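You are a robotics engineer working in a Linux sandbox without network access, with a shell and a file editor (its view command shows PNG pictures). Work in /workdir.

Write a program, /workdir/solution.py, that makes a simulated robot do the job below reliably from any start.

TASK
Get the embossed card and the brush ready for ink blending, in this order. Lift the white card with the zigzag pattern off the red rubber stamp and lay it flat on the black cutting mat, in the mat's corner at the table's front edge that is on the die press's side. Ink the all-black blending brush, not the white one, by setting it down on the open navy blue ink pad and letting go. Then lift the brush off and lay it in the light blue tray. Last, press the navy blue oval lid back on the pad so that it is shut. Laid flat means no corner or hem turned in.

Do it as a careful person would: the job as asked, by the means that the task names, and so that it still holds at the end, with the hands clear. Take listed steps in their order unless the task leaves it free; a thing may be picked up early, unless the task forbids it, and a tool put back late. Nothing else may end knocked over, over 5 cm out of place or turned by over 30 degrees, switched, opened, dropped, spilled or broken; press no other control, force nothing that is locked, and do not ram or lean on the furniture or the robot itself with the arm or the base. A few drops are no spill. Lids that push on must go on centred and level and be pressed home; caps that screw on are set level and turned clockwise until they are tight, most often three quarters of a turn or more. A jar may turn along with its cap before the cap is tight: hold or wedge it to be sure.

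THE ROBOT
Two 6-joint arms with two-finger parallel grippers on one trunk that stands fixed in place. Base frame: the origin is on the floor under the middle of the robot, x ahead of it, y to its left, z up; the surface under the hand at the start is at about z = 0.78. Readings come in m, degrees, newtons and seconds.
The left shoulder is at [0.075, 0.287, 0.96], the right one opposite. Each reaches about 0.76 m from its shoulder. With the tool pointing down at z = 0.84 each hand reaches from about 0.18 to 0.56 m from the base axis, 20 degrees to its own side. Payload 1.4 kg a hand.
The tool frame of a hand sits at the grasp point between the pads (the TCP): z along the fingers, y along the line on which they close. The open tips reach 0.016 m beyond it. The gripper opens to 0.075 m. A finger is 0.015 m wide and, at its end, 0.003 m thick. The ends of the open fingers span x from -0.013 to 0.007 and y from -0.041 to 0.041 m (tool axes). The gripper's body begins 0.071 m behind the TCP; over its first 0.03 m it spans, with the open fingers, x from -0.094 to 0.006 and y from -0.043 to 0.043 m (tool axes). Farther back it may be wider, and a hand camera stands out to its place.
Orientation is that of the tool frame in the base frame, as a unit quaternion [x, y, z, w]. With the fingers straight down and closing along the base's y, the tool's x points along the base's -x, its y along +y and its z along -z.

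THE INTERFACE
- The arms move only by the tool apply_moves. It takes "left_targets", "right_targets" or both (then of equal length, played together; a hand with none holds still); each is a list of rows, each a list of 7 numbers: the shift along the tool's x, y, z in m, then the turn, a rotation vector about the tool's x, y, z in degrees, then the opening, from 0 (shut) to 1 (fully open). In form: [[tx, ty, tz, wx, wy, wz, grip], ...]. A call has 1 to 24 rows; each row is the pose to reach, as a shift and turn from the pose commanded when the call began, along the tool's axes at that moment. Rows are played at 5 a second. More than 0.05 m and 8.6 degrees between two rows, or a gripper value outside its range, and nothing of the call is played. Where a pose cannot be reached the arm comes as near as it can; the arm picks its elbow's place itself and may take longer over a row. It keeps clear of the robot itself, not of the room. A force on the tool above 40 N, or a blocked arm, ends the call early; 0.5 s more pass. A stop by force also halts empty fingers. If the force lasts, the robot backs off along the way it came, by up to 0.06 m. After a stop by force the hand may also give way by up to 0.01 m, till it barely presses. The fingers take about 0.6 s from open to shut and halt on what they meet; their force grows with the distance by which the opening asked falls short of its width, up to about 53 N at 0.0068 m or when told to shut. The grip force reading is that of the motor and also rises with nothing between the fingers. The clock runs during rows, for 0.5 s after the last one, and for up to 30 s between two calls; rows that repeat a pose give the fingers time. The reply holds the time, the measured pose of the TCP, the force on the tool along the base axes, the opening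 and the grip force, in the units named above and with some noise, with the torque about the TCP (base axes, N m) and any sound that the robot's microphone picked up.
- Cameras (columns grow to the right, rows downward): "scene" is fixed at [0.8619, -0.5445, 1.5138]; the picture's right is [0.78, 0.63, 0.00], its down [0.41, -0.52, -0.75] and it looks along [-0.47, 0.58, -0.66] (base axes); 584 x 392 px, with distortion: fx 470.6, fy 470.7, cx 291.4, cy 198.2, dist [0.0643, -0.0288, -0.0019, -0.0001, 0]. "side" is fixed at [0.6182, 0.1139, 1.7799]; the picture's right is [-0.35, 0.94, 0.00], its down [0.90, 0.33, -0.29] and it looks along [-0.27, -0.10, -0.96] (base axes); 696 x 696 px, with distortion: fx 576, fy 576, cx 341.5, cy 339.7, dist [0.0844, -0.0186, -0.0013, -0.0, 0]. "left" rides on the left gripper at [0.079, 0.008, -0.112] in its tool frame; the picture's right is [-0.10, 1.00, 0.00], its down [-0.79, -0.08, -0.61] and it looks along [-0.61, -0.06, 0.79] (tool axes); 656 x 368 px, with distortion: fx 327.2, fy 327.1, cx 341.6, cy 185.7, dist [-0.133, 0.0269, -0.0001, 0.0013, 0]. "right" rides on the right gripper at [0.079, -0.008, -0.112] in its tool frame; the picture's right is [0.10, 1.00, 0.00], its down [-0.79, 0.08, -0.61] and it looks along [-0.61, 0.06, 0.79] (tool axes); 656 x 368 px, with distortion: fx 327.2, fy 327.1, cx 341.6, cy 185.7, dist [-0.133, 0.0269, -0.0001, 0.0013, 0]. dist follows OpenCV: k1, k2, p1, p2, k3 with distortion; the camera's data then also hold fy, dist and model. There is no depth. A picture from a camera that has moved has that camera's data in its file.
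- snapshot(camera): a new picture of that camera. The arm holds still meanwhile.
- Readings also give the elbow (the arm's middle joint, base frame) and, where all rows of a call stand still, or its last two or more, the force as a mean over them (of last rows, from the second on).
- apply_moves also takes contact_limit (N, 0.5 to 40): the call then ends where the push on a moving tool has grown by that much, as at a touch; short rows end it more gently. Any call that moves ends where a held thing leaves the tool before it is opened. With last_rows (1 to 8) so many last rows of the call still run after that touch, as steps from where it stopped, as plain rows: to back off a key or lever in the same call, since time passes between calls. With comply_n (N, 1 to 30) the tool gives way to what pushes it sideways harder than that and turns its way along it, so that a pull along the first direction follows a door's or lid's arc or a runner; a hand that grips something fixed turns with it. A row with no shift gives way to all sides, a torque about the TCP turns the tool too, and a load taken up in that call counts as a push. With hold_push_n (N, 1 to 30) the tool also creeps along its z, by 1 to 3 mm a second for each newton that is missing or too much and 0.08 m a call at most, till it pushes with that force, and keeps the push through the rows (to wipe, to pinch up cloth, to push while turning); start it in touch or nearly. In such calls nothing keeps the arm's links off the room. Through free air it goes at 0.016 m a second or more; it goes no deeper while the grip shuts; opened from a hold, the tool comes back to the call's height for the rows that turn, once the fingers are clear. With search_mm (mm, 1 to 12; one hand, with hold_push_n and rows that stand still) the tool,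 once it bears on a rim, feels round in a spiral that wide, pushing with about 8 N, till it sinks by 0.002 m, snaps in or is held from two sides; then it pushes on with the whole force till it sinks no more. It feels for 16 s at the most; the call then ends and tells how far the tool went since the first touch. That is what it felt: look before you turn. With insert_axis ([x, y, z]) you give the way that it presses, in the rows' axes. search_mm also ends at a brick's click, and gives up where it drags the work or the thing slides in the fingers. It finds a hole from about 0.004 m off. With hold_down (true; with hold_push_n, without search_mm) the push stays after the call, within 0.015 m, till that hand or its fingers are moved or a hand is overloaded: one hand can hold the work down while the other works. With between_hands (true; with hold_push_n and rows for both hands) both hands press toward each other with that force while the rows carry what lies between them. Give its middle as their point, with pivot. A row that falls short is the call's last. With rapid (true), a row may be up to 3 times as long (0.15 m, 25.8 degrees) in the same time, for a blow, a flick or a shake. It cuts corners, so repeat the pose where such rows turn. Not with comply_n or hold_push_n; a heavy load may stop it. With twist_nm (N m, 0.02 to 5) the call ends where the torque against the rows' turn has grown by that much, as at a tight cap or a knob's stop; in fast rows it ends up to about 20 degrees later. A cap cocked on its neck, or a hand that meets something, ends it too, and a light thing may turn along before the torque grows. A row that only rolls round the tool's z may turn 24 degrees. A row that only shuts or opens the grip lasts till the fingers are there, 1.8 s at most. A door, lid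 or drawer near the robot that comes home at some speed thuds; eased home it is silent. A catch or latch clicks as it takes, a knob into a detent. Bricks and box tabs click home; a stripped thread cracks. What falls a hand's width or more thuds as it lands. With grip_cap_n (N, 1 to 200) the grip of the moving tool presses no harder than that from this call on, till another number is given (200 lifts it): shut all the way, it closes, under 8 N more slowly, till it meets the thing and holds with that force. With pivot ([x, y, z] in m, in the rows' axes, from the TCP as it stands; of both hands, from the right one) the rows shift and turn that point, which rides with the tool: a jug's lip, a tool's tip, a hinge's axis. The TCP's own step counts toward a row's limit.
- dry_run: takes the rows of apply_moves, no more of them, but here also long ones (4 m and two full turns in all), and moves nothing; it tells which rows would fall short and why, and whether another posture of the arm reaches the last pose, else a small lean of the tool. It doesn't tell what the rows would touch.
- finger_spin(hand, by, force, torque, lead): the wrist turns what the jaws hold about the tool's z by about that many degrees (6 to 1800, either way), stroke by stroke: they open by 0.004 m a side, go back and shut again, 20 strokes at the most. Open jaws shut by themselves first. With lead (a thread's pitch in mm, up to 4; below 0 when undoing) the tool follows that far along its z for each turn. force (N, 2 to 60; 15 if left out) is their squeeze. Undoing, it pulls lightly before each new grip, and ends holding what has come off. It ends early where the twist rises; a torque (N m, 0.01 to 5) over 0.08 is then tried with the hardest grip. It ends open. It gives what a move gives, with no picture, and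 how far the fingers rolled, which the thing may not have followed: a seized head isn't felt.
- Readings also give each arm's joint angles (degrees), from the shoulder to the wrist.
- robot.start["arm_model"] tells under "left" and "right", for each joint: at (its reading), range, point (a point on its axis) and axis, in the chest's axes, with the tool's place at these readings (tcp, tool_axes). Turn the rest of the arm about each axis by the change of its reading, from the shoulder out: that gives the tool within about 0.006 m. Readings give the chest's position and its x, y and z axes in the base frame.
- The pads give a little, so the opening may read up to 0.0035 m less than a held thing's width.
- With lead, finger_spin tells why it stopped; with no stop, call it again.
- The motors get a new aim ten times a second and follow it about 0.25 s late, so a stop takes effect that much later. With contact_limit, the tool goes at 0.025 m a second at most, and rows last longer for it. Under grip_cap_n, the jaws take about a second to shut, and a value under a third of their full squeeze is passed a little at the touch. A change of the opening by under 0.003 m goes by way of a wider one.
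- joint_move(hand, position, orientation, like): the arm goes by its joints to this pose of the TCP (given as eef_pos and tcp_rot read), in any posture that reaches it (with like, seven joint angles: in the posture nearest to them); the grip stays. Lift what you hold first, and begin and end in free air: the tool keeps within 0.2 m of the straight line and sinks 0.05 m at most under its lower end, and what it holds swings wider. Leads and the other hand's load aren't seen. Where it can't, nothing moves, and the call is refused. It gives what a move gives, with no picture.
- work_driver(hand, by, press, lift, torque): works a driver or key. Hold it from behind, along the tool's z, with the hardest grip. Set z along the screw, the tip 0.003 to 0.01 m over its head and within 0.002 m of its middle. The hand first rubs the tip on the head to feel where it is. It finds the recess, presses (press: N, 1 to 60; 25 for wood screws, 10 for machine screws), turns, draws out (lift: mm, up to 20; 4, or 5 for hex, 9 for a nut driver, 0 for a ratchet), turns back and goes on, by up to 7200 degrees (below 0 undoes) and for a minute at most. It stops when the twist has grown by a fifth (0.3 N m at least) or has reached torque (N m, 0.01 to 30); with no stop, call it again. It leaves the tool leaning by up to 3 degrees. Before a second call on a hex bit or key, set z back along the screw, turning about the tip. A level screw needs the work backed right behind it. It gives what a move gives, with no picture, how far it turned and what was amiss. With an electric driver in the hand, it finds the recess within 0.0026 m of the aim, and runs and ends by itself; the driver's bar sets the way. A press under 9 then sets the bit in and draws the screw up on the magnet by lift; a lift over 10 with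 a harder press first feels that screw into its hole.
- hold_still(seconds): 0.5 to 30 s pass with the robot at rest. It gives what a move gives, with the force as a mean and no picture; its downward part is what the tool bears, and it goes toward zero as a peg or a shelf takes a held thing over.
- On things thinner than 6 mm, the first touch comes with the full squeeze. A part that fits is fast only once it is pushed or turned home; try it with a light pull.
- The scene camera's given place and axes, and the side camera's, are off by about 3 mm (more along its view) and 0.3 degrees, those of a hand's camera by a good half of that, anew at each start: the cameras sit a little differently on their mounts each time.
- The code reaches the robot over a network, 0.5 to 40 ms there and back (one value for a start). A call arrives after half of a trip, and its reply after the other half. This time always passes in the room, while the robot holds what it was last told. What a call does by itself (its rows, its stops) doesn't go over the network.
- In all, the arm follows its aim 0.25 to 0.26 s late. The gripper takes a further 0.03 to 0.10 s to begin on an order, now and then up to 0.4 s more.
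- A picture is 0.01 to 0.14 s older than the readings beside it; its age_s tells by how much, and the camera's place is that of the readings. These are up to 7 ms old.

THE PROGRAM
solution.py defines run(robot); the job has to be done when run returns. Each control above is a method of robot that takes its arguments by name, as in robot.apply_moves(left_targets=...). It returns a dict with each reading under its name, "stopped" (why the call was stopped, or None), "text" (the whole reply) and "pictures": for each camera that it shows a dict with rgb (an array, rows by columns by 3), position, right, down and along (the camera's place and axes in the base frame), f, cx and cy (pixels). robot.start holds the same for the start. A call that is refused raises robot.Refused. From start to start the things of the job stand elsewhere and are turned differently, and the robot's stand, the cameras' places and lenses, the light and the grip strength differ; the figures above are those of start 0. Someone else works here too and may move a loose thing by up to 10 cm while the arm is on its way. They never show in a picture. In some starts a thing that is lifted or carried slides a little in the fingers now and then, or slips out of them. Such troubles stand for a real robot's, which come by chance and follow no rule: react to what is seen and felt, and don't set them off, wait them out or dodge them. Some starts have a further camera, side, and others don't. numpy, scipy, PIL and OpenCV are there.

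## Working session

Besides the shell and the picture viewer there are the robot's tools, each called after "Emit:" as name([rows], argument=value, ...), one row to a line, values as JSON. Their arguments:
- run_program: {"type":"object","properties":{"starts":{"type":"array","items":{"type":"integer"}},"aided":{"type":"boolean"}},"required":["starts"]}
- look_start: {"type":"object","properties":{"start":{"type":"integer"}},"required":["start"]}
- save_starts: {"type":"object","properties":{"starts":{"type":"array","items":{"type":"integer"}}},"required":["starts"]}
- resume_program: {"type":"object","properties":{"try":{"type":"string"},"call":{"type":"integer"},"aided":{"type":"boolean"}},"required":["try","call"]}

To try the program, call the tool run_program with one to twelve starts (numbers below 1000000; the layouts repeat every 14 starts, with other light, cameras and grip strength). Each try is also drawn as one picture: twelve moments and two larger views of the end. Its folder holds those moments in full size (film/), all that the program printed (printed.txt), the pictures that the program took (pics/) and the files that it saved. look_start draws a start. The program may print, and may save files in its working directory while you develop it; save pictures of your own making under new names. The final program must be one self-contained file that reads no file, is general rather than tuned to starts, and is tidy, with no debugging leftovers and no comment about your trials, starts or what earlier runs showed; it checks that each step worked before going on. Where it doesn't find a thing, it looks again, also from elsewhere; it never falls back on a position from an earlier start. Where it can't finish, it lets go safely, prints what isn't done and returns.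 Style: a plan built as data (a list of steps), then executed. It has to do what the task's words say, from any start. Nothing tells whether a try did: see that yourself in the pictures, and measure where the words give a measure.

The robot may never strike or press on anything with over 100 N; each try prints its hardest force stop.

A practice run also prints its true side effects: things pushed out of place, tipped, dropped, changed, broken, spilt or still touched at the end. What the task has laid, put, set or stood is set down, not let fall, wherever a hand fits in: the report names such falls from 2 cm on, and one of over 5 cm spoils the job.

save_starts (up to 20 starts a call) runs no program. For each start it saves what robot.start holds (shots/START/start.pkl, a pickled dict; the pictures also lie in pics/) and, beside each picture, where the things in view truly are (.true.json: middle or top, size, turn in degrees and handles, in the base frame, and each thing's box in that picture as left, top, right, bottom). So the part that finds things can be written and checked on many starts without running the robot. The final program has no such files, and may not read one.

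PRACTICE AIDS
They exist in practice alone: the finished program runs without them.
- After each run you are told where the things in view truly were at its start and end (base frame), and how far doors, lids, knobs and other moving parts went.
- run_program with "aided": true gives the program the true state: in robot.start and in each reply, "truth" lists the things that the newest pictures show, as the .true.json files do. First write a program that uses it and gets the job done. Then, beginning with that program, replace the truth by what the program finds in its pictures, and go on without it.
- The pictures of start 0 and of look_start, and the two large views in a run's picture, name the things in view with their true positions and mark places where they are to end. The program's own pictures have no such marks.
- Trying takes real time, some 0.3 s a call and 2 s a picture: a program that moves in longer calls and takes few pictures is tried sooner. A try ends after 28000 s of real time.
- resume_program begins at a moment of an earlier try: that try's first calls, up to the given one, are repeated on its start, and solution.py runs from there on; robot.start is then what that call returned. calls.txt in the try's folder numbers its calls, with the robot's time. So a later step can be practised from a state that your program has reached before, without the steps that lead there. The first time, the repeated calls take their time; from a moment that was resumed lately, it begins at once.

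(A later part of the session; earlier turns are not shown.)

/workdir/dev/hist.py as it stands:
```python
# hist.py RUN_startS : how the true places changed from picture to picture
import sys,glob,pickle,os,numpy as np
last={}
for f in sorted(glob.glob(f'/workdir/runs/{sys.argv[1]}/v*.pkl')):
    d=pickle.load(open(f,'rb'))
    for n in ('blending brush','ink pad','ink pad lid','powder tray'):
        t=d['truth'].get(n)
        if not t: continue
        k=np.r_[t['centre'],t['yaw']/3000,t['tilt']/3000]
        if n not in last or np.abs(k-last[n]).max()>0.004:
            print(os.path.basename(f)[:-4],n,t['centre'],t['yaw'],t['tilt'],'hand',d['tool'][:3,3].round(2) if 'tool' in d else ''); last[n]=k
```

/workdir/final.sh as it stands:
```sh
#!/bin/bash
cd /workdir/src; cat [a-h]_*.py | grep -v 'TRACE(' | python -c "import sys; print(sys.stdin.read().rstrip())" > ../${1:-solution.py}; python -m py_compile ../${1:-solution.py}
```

```bash
cd /workdir; grep -hE 'pressed at' runs/035_start*/out.txt | cut -c1-150; for r in 43 55; do echo == $r; grep -E 'STEP|FAILED|grasp|width|heard|fit black|in hand|heel' runs/035_start$r/out.txt | awk '/set the black/{p=1} /press the lid/{p=0} p' | cut -c1-140; (cd dev; python hist.py 035_start$r | cut -c1-140); done; grep -B7 -m3 '\] set at' runs/035_start53/out.txt | tail -7 | cut -c1-160
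```

```text
[248] pressed at [ 0.4   -0.036  0.787] 96 ERR [-2.3  2.3  1. ] 0.5 tilt 0/0 at [ 0.398 -0.037  0.781] 96 ERR [-4.5  1.1  0.9] 1.4 tilt 0/0
[237] pressed at [ 0.379 -0.062  0.79 ] -17 ERR [0.2 6.4 3.6] 0.0 tilt 1/0 at [ 0.379 -0.063  0.782] 163 ERR [0.4 6.4 2.2] -1.3 tilt 0/0
[230] pressed at [ 0.368 -0.124  0.786] 84 ERR [-1.8  3.3 -0.2] 0.5 tilt 0/0 at [ 0.368 -0.122  0.78 ] 84 ERR [-2.3  4.9 -0.2] 0.4 tilt 0/0
[230] pressed at [ 0.381 -0.006  0.786] 176 ERR [ 0.4 -3.6  0.3] -0.0 tilt 1/0 at [ 0.382 -0.006  0.78 ] 176 ERR [ 0.6 -3.7 -0.2] -0.2 tilt 0/0
[223] pressed at [ 0.373 -0.086  0.785] 18 ERR [ 3.2  0.7 -1.1] 0.4 tilt 0/0 at [ 0.37  -0.088  0.778] 19 ERR [ 0.5 -1.  -1.5] 1.6 tilt 0/0
[233] pressed at [ 0.377 -0.051  0.789] 119 ERR [2.6 6.9 0.9] 0.7 tilt 2/1 at [ 0.376 -0.05   0.782] 118 ERR [2.1 6.7 1.5] -2.6 tilt 0/0
[280] pressed at [ 0.374 -0.053  0.787] 120 ERR [2.6 4.5 1.2] 0.8 tilt 1/0 at [ 0.375 -0.053  0.781] 120 ERR [3.7 4.7 1. ] 2.0 tilt 0/0
[233] pressed at [ 0.386 -0.063  0.785] 115 ERR [-5.8  3.8 -0.6] 0.5 tilt 1/0 at [ 0.385 -0.064  0.78 ] 115 ERR [-7.4  3.3  0.3] 0.1 tilt 0/0
[232] pressed at [ 0.392 -0.032  0.784] 65 ERR [ 2.5  2.8 -1.6] -0.2 tilt 1/0 at [ 0.39  -0.034  0.781] 65 ERR [1.4 1.2 0.7] -0.5 tilt 0/0
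== 43
[79] STEP set the black brush down on the ink pad 93.7
[83]    fit black brush 0 0.94 1.0 at [0.241 0.132 0.78 ] -43 ERR [-3.5 -0.3 -0. ] -0.2 tilt 0/0
[83]    fit black brush 0 0.94 1.0 at [0.241 0.132 0.78 ] -43 ERR [-3.5 -0.3 -0. ] -0.2 tilt 0/0
[83]    fit black brush 0 0.94 1.0 at [0.241 0.132 0.78 ] -43 ERR [-3.5 -0.3 -0. ] -0.2 tilt 0/0
[83]    fit black brush 0 0.8 1.0 at [0.242 0.126 0.78 ] -44 ERR [-3.1 -6.1 -0. ] -0.9 tilt 0/0
[83]    fit black brush 0 0.8 1.0 at [0.242 0.126 0.78 ] -44 ERR [-3.1 -6.1 -0. ] -0.9 tilt 0/0
[83]    fit black brush 0 0.66 1.0 at [ 0.547 -0.168  0.78 ] -119 ERR [ 302.3 -300.1   -0. ] -76.3 tilt 0/0
[89] grasp left 0.34 6.0 True [ 0.  0. -1.] -1.0
[94]    fit black brush 0 0.9 1.0 at [0.241 0.129 0.779] -43 ERR [-4.2 -2.7 -0.5] 0.1 tilt 0/0
[98]    fit black brush 0 0.93 0.76 at [0.24  0.128 0.779] -43 ERR [-5.2 -3.5 -1.1] -0.1 tilt 0/0
[102] width 0.006
[107] in hand 0.95 at [ 0.317 -0.016  0.82 ] -83 ERR [-4.  -4.4  0.8] 0.2 tilt 1/0 change [-2.   0.  -2.   0.   1.3 -0. ]
[111] in hand 0.93 at [ 0.393 -0.009  0.796] -84 ERR [-4.  -4.2 -1.3] -0.0 tilt 10/9 change [ 1.3 -0.2  2.3 -0.  -1.4 -0.1]
[121]    fit black brush 0 0.86 1.0 at [ 0.394 -0.009  0.79 ] -84 ERR [-3.8 -3.1 -0.1] 0.6 tilt 9/8
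[121] heel [-0.0017  0.0002  0.0147]
[121] STEP lay the brush in the tray 148.1
[121] grasp right 0.0 6.0 True [ 0.  0. -1.] 1.0
[137]    fit black brush 0 0.88 1.0 at [ 0.395 -0.005  0.789] -84 ERR [-3.1  0.6 -1.5] 0.5 tilt 8/8
[138] REPLY 179.8 ['heard: thud, thud']
[140]    fit black brush 0 0.08 0.78 at [0.377 0.007 0.787] -87 ERR [ 48.5 -51.1   6.7] -34.9 tilt 8/179
[140]    fit black brush 0 0.25 0.85 at [0.475 0.023 0.78 ] 87 ERR [146.5 -36.8   0.2] 138.7 tilt 0/179
[140]    fit black brush 0 0.3 0.7 at [ 0.468 -0.012  0.78 ] 97 ERR [138.7 -72.    0.2] 149.1 tilt 0/179
[140] FAILED the black brush is not under the hand
[142] STEP lay the brush in the tray 185.7
[142] grasp right 0.0 6.0 True [ 0.  0. -1.] 1.0
[146]    fit black brush -80 0.13 1.0 at [ 0.385 -0.006  0.789] -65 ERR [ 55.6 -63.9   8.7] -13.1 tilt 9/179
[146]    fit black brush 180 0.92 0.59 at [0.327 0.059 0.78 ] -52 ERR [-2.1 -1.1 -0. ] 0.2 tilt 0/179
[146]    fit black brush 180 0.92 0.59 at [0.327 0.059 0.78 ] -52 ERR [-2.1 -1.1 -0. ] 0.2 tilt 0/179
[146]    fit black brush 180 0.92 0.59 at [0.327 0.059 0.78 ] -52 ERR [-2.1 -1.1 -0. ] 0.2 tilt 0/179
[148]    fit black brush 0 0.11 1.0 at [0.383 0.009 0.788] -85 ERR [ 53.9 -49.    8.1] -33.3 tilt 9/179
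[148]    fit black brush 180 0.92 0.86 at [0.327 0.061 0.78 ] -51 ERR [-2.2  0.9 -0. ] 1.3 tilt 0/179
[148]    fit black brush 0 0.27 1.0 at [0.474 0.114 0.78 ] -93 ERR [145.2  53.6   0.3] -41.4 tilt 0/179
[148]    fit black brush 180 0.92 0.86 at [0.327 0.061 0.78 ] -51 ERR [-2.2  0.9 -0. ] 1.3 tilt 0/179
[148] FAILED the black brush needs another grasp than was planned
[148] STEP lay the brush in the tray 197.7
[148] grasp right 0.0 6.0 True [ 0.  0. -1.] 1.0
[152]    fit black brush 180 0.9 1.0 at [0.327 0.061 0.78 ] -51 ERR [-2.4  1.  -0. ] 0.8 tilt 0/179
[157]    fit black brush 180 0.87 0.7 at [0.326 0.06  0.78 ] -51 ERR [-3.4  0.3  0. ] 1.0 tilt 0/179
[163] width 0.014
[166] FAILED the right arm did not get there (stopped in row 13 (right hand): the held thing left the tool; the commanded pose is now the me
[171] STEP lay the brush in the tray 233.0
[171] grasp right 0.0 6.0 True [ 0.  0. -1.] 1.0
[175]    fit black brush 180 0.28 1.0 at [ 0.307 -0.094  0.78 ] -91 ERR [ -6.5 -38.5   0. ] -11.4 tilt 0/179
[175]    fit black brush 180 0.95 1.0 at [ 0.311 -0.056  0.78 ] -81 ERR [-1.5 -0.5 -0. ] -1.1 tilt 0/179
[175]    fit black brush 180 0.95 1.0 at [ 0.311 -0.056  0.78 ] -81 ERR [-1.5 -0.5 -0. ] -1.1 tilt 0/179
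[175]    fit black brush 180 0.71 0.7 at [0.301 0.017 0.78 ] 97 ERR [-12.   73.4   0. ] 177.3 tilt 0/179
[181]    fit black brush 180 0.86 0.72 at [ 0.31  -0.055  0.78 ] -80 ERR [-3.3  1.   0. ] 0.1 tilt 0/179
[185] width 0.014
[190] in hand 0.85 at [ 0.281 -0.262  0.816] -139 ERR [-1.4  0.1  0.1] 1.0 tilt 1/179 change [-1.2  0.2 -1.4  0.1 -1.3 -0.6]
[194] in hand 0.94 at [ 0.332 -0.322  0.794] -141 ERR [-1.2 -1.7 -0.3] 0.8 tilt 1/179 change [-0.5 -0.2 -0.9 -0.1 -1.3  0.4]
[203]    fit black brush 180 0.94 1.0 at [ 0.333 -0.322  0.783] -141 ERR [-1.2 -1.  -1. ] -0.1 tilt 0/179
v004_scene blending brush [0.245, 0.132, 0.792] -43.0 0 hand 
v004_scene ink pad [0.401, -0.035, 0.787] 96.0 0 hand 
v004_scene ink pad lid [0.26, -0.1, 0.786] -90.0 0 hand 
v004_scene powder tray [0.332, -0.323, 0.791] -167.0 0 hand 
v107_left blending brush [0.321, -0.012, 0.831] -83.0 0 hand [ 0.32 -0.03  0.84]
v111_left blending brush [0.397, -0.003, 0.809] -84.0 9 hand [ 0.39 -0.01  0.82]
v115_left blending brush [0.398, -0.004, 0.802] -85.0 8 hand [ 0.39 -0.02  0.82]
v140_right blending brush [0.329, 0.06, 0.792] -52.0 179 hand [ 0.4  -0.01  0.84]
v173_right blending brush [0.313, -0.056, 0.792] -80.0 179 hand [ 0.3  -0.35  0.89]
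v190_right blending brush [0.282, -0.262, 0.828] -140.0 179 hand [ 0.29 -0.25  0.83]
v194_right blending brush [0.333, -0.321, 0.806] -142.0 179 hand [ 0.35 -0.31  0.81]
v197_right blending brush [0.335, -0.322, 0.796] -141.0 179 hand [ 0.35 -0.31  0.8 ]
v223_right ink pad lid [0.319, -0.047, 0.823] -84.0 1 hand [ 0.32 -0.05  0.84]
v227_right ink pad lid [0.399, -0.038, 0.804] -84.0 0 hand [ 0.4  -0.04  0.82]
v230_right ink pad lid [0.4, -0.037, 0.796] -84.0 0 hand [ 0.4  -0.04  0.81]
v246_right ink pad lid [0.402, -0.038, 0.792] -84.0 0 hand [ 0.4  -0.07  0.89]
== 55
[78] STEP set the black brush down on the ink pad 92.9
[82]    fit black brush 0 0.84 1.0 at [0.33  0.038 0.78 ] 176 ERR [-2.2 -1.  -0. ] 0.4 tilt 0/0
[82]    fit black brush 0 0.84 1.0 at [0.33  0.038 0.78 ] 176 ERR [-2.2 -1.  -0. ] 0.4 tilt 0/0
[82]    fit black brush 0 0.84 1.0 at [0.33  0.038 0.78 ] 176 ERR [-2.2 -1.  -0. ] 0.4 tilt 0/0
[82]    fit black brush 0 0.74 1.0 at [0.327 0.044 0.78 ] 176 ERR [-5.4  5.1 -0. ] -0.1 tilt 0/0
[82]    fit black brush 0 0.74 1.0 at [0.327 0.044 0.78 ] 176 ERR [-5.4  5.1 -0. ] -0.1 tilt 0/0
[82]    fit black brush 0 0.48 1.0 at [0.535 0.199 0.78 ] -3 ERR [203.  160.4   0. ] -179.3 tilt 0/0
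[88] grasp right 0.0 6.0 True [ 0.  0. -1.] 1.0
[103]    fit black brush 0 0.97 1.0 at [0.327 0.042 0.781] 176 ERR [-5.3  3.1  0.6] 0.0 tilt 0/0
[107]    fit black brush 80 0.0 0.89 at [0.327 0.042 0.78 ] 176 ERR [-49.3 -54.9   0. ] 22.0 tilt 0/0
[107]    fit black brush 0 0.95 0.53 at [0.371 0.101 0.781] 153 ERR [-4.7  4.   1. ] -1.2 tilt 0/0
[107]    fit black brush 0 0.95 0.53 at [0.371 0.101 0.781] 153 ERR [-4.7  4.   1. ] -1.2 tilt 0/0
[107]    fit black brush 0 0.95 0.53 at [0.371 0.101 0.781] 153 ERR [-4.7  4.   1. ] -1.2 tilt 0/0
[107] FAILED the black brush is not under the hand
[109] STEP set the black brush down on the ink pad 142.1
[109] grasp right 0.0 6.0 True [ 0.  0. -1.] 1.0
[113]    fit black brush 80 0.0 1.0 at [0.327 0.042 0.78 ] 176 ERR [-49.3 -54.9   0. ] 22.0 tilt 0/0
[113]    fit black brush 0 0.94 0.77 at [0.371 0.101 0.78 ] 153 ERR [-4.8  3.5 -0.3] -1.0 tilt 0/0
[113]    fit black brush 0 0.94 0.77 at [0.371 0.101 0.78 ] 153 ERR [-4.8  3.5 -0.4] -1.0 tilt 0/0
[113]    fit black brush 0 0.61 0.79 at [0.435 0.061 0.78 ] -36 ERR [ 59.5 -36.1  -0.2] 169.7 tilt 0/0
[113] FAILED the black brush needs another grasp than was planned
[113] STEP set the black brush down on the ink pad 148.2
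[113] grasp right 0.87 6.0 True [ 0.  0. -1.] -1.0
[117]    fit black brush 0 0.92 1.0 at [0.371 0.101 0.781] 153 ERR [-5.   3.5  1.3] -0.7 tilt 0/0
[121]    fit black brush 0 0.97 0.73 at [0.37  0.1   0.782] 154 ERR [-6.   3.3  2. ] -0.1 tilt 0/0
[126] width 0.0058
[131] in hand 0.95 at [ 0.323 -0.122  0.814] 116 ERR [-5.8  3.6  0.8] -0.5 tilt 2/1 change [-0.  -0.1 -2.4 -0.   1.5 -0.2]
[135] in hand 0.88 at [ 0.396 -0.09   0.797] 115 ERR [-5.9  2.6 -1.9] -0.2 tilt 9/10 change [ 0.7 -0.   1.7  0.  -0.6  0.2]
[144]    fit black brush 0 0.89 1.0 at [ 0.397 -0.091  0.79 ] 115 ERR [-5.5  2.6 -0.4] 0.2 tilt 9/8
[144] heel [0.0029 0.0004 0.0145]
[144] STEP lay the brush in the tray 189.6
[144] grasp right 0.0 6.0 True [ 0.  0. -1.] 1.0
[150]    fit black brush 0 0.84 1.0 at [ 0.396 -0.091  0.788] 115 ERR [-5.9  2.6 -2.3] -0.2 tilt 9/8
[153]    fit black brush 0 0.83 0.92 at [ 0.397 -0.091  0.788] 115 ERR [-5.7  2.3 -2.4] -0.1 tilt 8/8
[159] width 0.0058
[164] in hand 0.95 at [ 0.362 -0.346  0.819] 78 ERR [-5.5  0.2 -1.1] -0.2 tilt 2/0 change [ 1.1  0.1 -2.6 -0.   2.  -0.3]
[168] in hand 0.95 at [ 0.281 -0.329  0.792] 78 ERR [-4.8 -1.   0.6] -0.4 tilt 1/2 change [-0.3 -0.  -0.6 -0.  -1.  -0.1]
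[177]    fit black brush 0 0.97 1.0 at [ 0.283 -0.329  0.784] 77 ERR [-5.6 -0.6 -0.4] 0.2 tilt 0/0
v004_scene blending brush [0.332, 0.039, 0.792] 176.0 0 hand 
v004_scene ink pad [0.39, -0.067, 0.787] 116.0 0 hand 
v004_scene ink pad lid [0.26, -0.1, 0.786] -90.0 0 hand 
v004_scene powder tray [0.289, -0.332, 0.791] -130.0 0 hand 
v107_right blending brush [0.376, 0.097, 0.792] 154.0 0 hand [0.32 0.04 0.83]
v131_right blending brush [0.329, -0.125, 0.825] 117.0 1 hand [ 0.32 -0.11  0.84]
v135_right blending brush [0.403, -0.094, 0.811] 115.0 10 hand [ 0.39 -0.08  0.82]
v138_right blending brush [0.403, -0.095, 0.803] 115.0 9 hand [ 0.39 -0.08  0.82]
v164_right blending brush [0.367, -0.346, 0.832] 78.0 0 hand [ 0.36 -0.34  0.84]
v168_right blending brush [0.286, -0.328, 0.803] 78.0 2 hand [ 0.28 -0.32  0.81]
v171_right blending brush [0.289, -0.328, 0.796] 77.0 1 hand [ 0.29 -0.32  0.81]
v200_right ink pad lid [0.317, -0.1, 0.824] -64.0 1 hand [ 0.31 -0.1   0.84]
v207_right ink pad lid [0.39, -0.068, 0.804] -65.0 1 hand [ 0.38 -0.06  0.82]
v217_right ink pad lid [0.39, -0.067, 0.794] -65.0 1 hand [ 0.38 -0.06  0.81]
[189] look right [ 0.3773 -0.0541  0.818 ]
[189] in hand 0.96 at [ 0.376 -0.051  0.8  ] 118 ERR [1.8 5.6 1.5] 0.1 tilt 0/1 change [-0. -0. -0.  0. -0.  0.]
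[189]    fit ink pad 0 0.0 0.0 at [ 0.376 -0.05   0.78 ] 118 ERR [2.1 6.7 0. ] -0.6 tilt 0/0
[197]   settle 7 [ 0.3776 -0.053   0.813 ] [ 0.5  0.2 -0.2] [0.4 3.1 2.5] [-3.1, -3.8, 0.3]
[199]   settle 1 [ 0.3776 -0.053   0.807 ] [-0.8 -1.2 -1.1] [-1.1 -1.5 -2.4] [1.4, 2.6, 4.3]
[200] look right [ 0.3784 -0.0519  0.8081]
[200] set at [ 0.376 -0.05   0.79 ] 118 ERR [1.1 4.7 0.5] 0.4 tilt 0/0 at [ 0.376 -0.05   0.782] 118 ERR [2.1 6.7 1.5] -0.6 tilt 0/0
```

```bash
cd /workdir; cp -r src src_035; ./final.sh; python dev/lint.py solution.py; awk 'length>100' solution.py; grep -c '' solution.py; grep -n 'TRACE\|ERR(\|open(\|pickle\|truth' solution.py; grep -v 'TRACE(' src/f_card.py
```

```text
undefined set()
1796
# ---------------------------------------------------------------------------- the card

CARD_MARGIN = 0.03          # from the mat's two edges
SCOOP_OPENING, SCOOP_SLOPE, SCOOP_DEPTH = 0.03, 24 * DEG, 0.013
LOOSE_OPENING = 0.005       # lets the card tilt between the fingers, so that it is not creased
SLIDING_OPENING = 0.045
PINCH_TURN = 4.5 * DEG      # how far the closing finger turns a card that it takes off centre
LAYING_SLOPE, LAYING_HEIGHT = 35 * DEG, 0.025
CARD_CORNERS = box(*(np.outer(CARD_SIZE, (-0.5, 0.5))), (0,))


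def card_goal(bench):
    x, y = (np.array(MAT_SIZE) - CARD_SIZE[::-1]) / 2 - CARD_MARGIN
    return bench.places[MAT] @ flat(-x, bench.press_side * y, MAT_Z - TABLE_Z, np.pi / 2)


def on_stamp(bench, points):
    """How far inside the stamp's outline these points lie."""
    return STAMP_SIZE / 2 - np.abs(apply(inverse(bench.places[STAMP]), points)[..., :2]).max(-1)


def sideways(lip, roll, slope, opening, ahead=0.0, z=MAT_Z):
    """The hand on its side, pointing along the lip's x, its lower fingertip there at height z."""
    turn = slanted(yaw_of(lip), slope, roll)
    tip = [0, -np.sign(turn[2, 1]) * (opening / 2 + 0.003), TIP]
    return pose(turn, np.r_[apply(lip, [ahead, 0, 0])[:2], z] - turn @ tip)


@dataclass
class Scoop:
    pull: np.ndarray        # the shift that makes the card overhang the stamp enough
    lip: np.ndarray         # where and which way a finger goes under it, in the card's frame
    roll: float
    goal: np.ndarray        # the card's pose as laid


def ways_to_scoop(toward):
    """Lips beside the corner that lies toward this way of the card's frame, the best first.

    Each comes with the side that the hand lies on and how far askew the card would be laid.
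    """
    end, edge = np.where(toward > 0, 1, -1)
    x, y = CARD_SIZE / 2
    lips = [(0, flat(end * (x - 0.028), edge * y, 0, -edge * np.pi / 2)),
            (60, flat(end * x, edge * (y - 0.028), 0, (end + 1) * np.pi / 2))]
    ways = [(cost + abs(skew) - 20 * side + 1.5 * abs(askew),
             lip @ pose(rot_z(skew * DEG)), side, askew * DEG)
            for cost, lip in lips for skew in (0, 10, -10, 20, -20, 30, -30)
            for side in (1, -1) for askew in (0, 10, -10, 25, -25, 50, -50, 90)]
    return [way[1:] for way in sorted(ways, key=itemgetter(0))]


def plan_scoop(bench, arm):
    card, corner = bench.places[CARD], card_goal(bench)
    toward = np.r_[(corner - card)[:2, 3] / apart(corner, card), 0]
    hand = hand_points(SCOOP_OPENING)
    for lip, side, askew in ways_to_scoop(toward @ card[:3, :2]):
        roll = side * bench.press_side * np.pi / 2
        under = sideways(card @ lip, roll, SCOOP_SLOPE, SCOOP_OPENING, SCOOP_DEPTH)
        low = apply(under, hand)
        low = low[low[:, 2] < STAMP_Z + 0.003]
        pulls = (by * toward for by in np.arange(0, 0.2, 0.004))
        pull = next((p for p in pulls if on_stamp(bench, low + p).max() < -0.007), None)
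        if pull is None or on_stamp(bench, card[:3, 3] + pull) < 0.005:
            continue
        goal = corner @ pose(rot_z(askew))
        if (goal @ lip)[:2, 0] @ (goal[:2, 3] - arm.shoulder[:2]) < 0:
            goal = goal @ pose(rot_z(np.pi))
        before = sideways(card @ lip, roll, SCOOP_SLOPE, SCOOP_OPENING, -0.015)
        laid = sideways(goal @ lip, roll, LAYING_SLOPE, 0, z=MAT_Z + LAYING_HEIGHT)
        if arm.reaches(shift(*pull) @ under, shift(*pull) @ before, laid, laid @ shift(z=-0.035),
                       margin=DEG):
            return Scoop(pull, lip, roll, goal)
    return None


def stroke(arm, start, end):
    """Put the fingertips down on a thing, draw it along and lift them off."""
    arm.travel(shift(z=0.03) @ start)
    arm.settle(shift(z=0.012) @ start, 0.0015, tries=3)
    arm.settle(start, 0.0015, tries=3)
    way = difference(end, start)
    count = int(max(np.hypot(*way[:2]) / 0.0125, abs(way[5]) / (6 * DEG))) + 1
    for i in range(1, count + 1):
        arm.settle(shift(z=-0.001) @ between(start, end, i / count), tries=1)
    arm.move(shift(z=0.04) @ end, pace=0.01)


def pull_card(bench, arm, pull):
    """Draw the card along with one fingertip, set down ahead of its middle so that it trails."""
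    card = bench.resting(CARD, bench.places[CARD])
    for ahead, slope, margin in product((0.026, 0.042), (40, 33, 27), (4, 0)):
        touch = card[:3, 3] + ahead * pull / np.linalg.norm(pull)
        lip, roll = flat(*touch, arm.heading(touch)), bench.press_side * np.pi / 2
        start = sideways(lip, roll, slope * DEG, 0.02, z=card[2, 3] - 0.001)
        if arm.reaches(start, shift(z=0.03) @ start, shift(*pull) @ start, margin=margin * DEG):
            arm.opening, bench.places[CARD] = 0.02, shift(*pull) @ card
            return stroke(arm, start, shift(*pull) @ start)
    raise StepFailed("the card is out of reach")


def slide(bench, arm, thing, goal):
    """Shift and turn a flat thing toward a pose under two fingertips. Gives whether it could."""
    here = bench.resting(thing, bench.places[thing])
    turn = np.clip(wrap(yaw_of(goal) - yaw_of(here), np.pi), -40 * DEG, 40 * DEG)
    heading = arm.heading((here + goal)[:3, 3] / 2)
    touch = [0, 0, np.vstack(thing.solids)[:, 2].max() - 0.002]
    for facing, slope in product((heading, heading / 2, 0), (85, 75, 65, 57, 50, 100)):
        axes = [slanted(facing + part * turn, slope * DEG, 0) for part in (-0.5, 0.5)]
        start, end = (pose(a, apply(T, touch) - a @ [0.005, 0, TIP])
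                      for a, T in zip(axes, (here, goal)))
        if arm.reaches(start, end, shift(z=0.04) @ start, shift(z=0.04) @ end,
                       margin=2 * DEG, opening=SLIDING_OPENING):
            arm.opening = SLIDING_OPENING
            bench.places[thing] = flat(*goal[:3, 3], yaw_of(here) + turn)
            stroke(arm, start, end)
            return True
    return False


def look_at_card(bench, arm):
    bench.find(STAMP)
    bench.measure(bench.inspect(arm, CARD), STAMP)


def scoop_card(bench, arm, scoop):
    """Slip the lower finger under the card's overhang and pinch it."""
    def hand(ahead, height):
        return sideways(bench.places[CARD] @ scoop.lip, scoop.roll, SCOOP_SLOPE, SCOOP_OPENING,
                        ahead, MAT_Z + height)

    arm.opening = SCOOP_OPENING
    arm.travel(hand(-0.015, 0.05))
    off = bench.measure(arm.look(), CARD)
    if off is not None and off > 0.012:
        raise StepFailed("the card has been moved")
    arm.settle(hand(-0.012, 0.012), 0.0015, tries=3)
    felt = -0.004 - arm.settle(hand(-0.010, -0.004), 0.001, tries=3)[2]     # the mat's real height
    for ahead in np.linspace(-0.006, SCOOP_DEPTH, 4):
        arm.settle(hand(ahead, felt - 0.001), 0.001, tries=2)
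    arm.grip(LOOSE_OPENING, grip_cap_n=200)
    arm.settle(sideways(bench.places[CARD] @ scoop.lip, scoop.roll, SCOOP_SLOPE, LOOSE_OPENING,
                        SCOOP_DEPTH + 0.009, STAMP_Z + 0.031), tries=1)
    width = arm.grip(0)
    if width < 0.0004:
        arm.release(SCOOP_OPENING)
        raise StepFailed("the fingers closed on nothing")
    arm.taken_at = hand(SCOOP_DEPTH, 0.001), SCOOP_OPENING


def lay_card(bench, arm, scoop):
    """Carry the pinched card low over the mat, set its far edge down, then the near one."""
    start = bench.places[CARD] @ scoop.lip
    end = scoop.goal @ scoop.lip @ pose(rot_z(-PINCH_TURN * np.sign(inverse(scoop.lip)[1, 3])))
    hang = apply(inverse(scoop.lip), CARD_CORNERS)[:, 0].max() * np.sin(SCOOP_SLOPE)

    def hand(lip, slope=SCOOP_SLOPE, z=STAMP_Z + hang + 0.012):
        return sideways(lip, scoop.roll, slope, 0, SCOOP_DEPTH, z)

    arm.settle(hand(start), 0.004, tries=2)
    halfway = pose(between(start, end, 0.75)[:3, :3], between(start, end, 0.3)[:3, 3])
    arm.move(hand(halfway), hand(end), pace=0.012)
    bench.places[CARD] = scoop.goal
    arm.settle(hand(end, z=MAT_Z + hang - 0.005), 0.002, tries=2)
    arm.grip(LOOSE_OPENING)
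    arm.settle(hand(end, LAYING_SLOPE, MAT_Z + LAYING_HEIGHT), 0.002, tries=3)
    for opening in (0.012, 0.026):
        arm.grip(opening)
    arm.release(0.04)


def move_card(bench):
    """Lift the card off the stamp into the corner. One that is off the stamp is left to be slid."""
    arm = bench.body.nearest(card_goal(bench))
    for _ in range(5):
        look_at_card(bench, arm)
        if on_stamp(bench, bench.places[CARD][:3, 3]) < 0:
            return
        scoop = plan_scoop(bench, arm)
        if scoop is None:
            way = (card_goal(bench) - bench.places[CARD])[:2, 3]
            pull_card(bench, arm, np.r_[0.03 * way / np.linalg.norm(way), 0])
        elif scoop.pull.any():
            pull_card(bench, arm, scoop.pull * (1 + 0.009 / np.linalg.norm(scoop.pull)))
        else:
            scoop_card(bench, arm, scoop)
            return lay_card(bench, arm, scoop)
    raise StepFailed("the card does not come to overhang the stamp")


def square_card(bench):
    """Check that the card lies flat in the corner, and slide it there if it does not."""
    arm = bench.body.nearest(card_goal(bench))
    for _ in range(6):
        view = bench.inspect(arm, CARD)
        mat, matched, *_ = fit([view], MAT, bench.places[MAT], (24, 10, 4), (*ON_LEVEL[:5], 0.006))
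        if matched > 0.5:
            bench.places[MAT] = mat
        goal = card_goal(bench)
        corners = apply(inverse(goal) @ bench.places[CARD], CARD_CORNERS)
        if (np.abs(corners[:, :2]) < CARD_SIZE / 2 + 0.011).all():
            return
        if not slide(bench, arm, CARD, goal):
            way = (goal - bench.places[CARD])[:2, 3]
            pull_card(bench, arm, np.r_[way * min(1, 0.1 / np.linalg.norm(way)), 0])
    raise StepFailed("the card does not lie in the corner")
```

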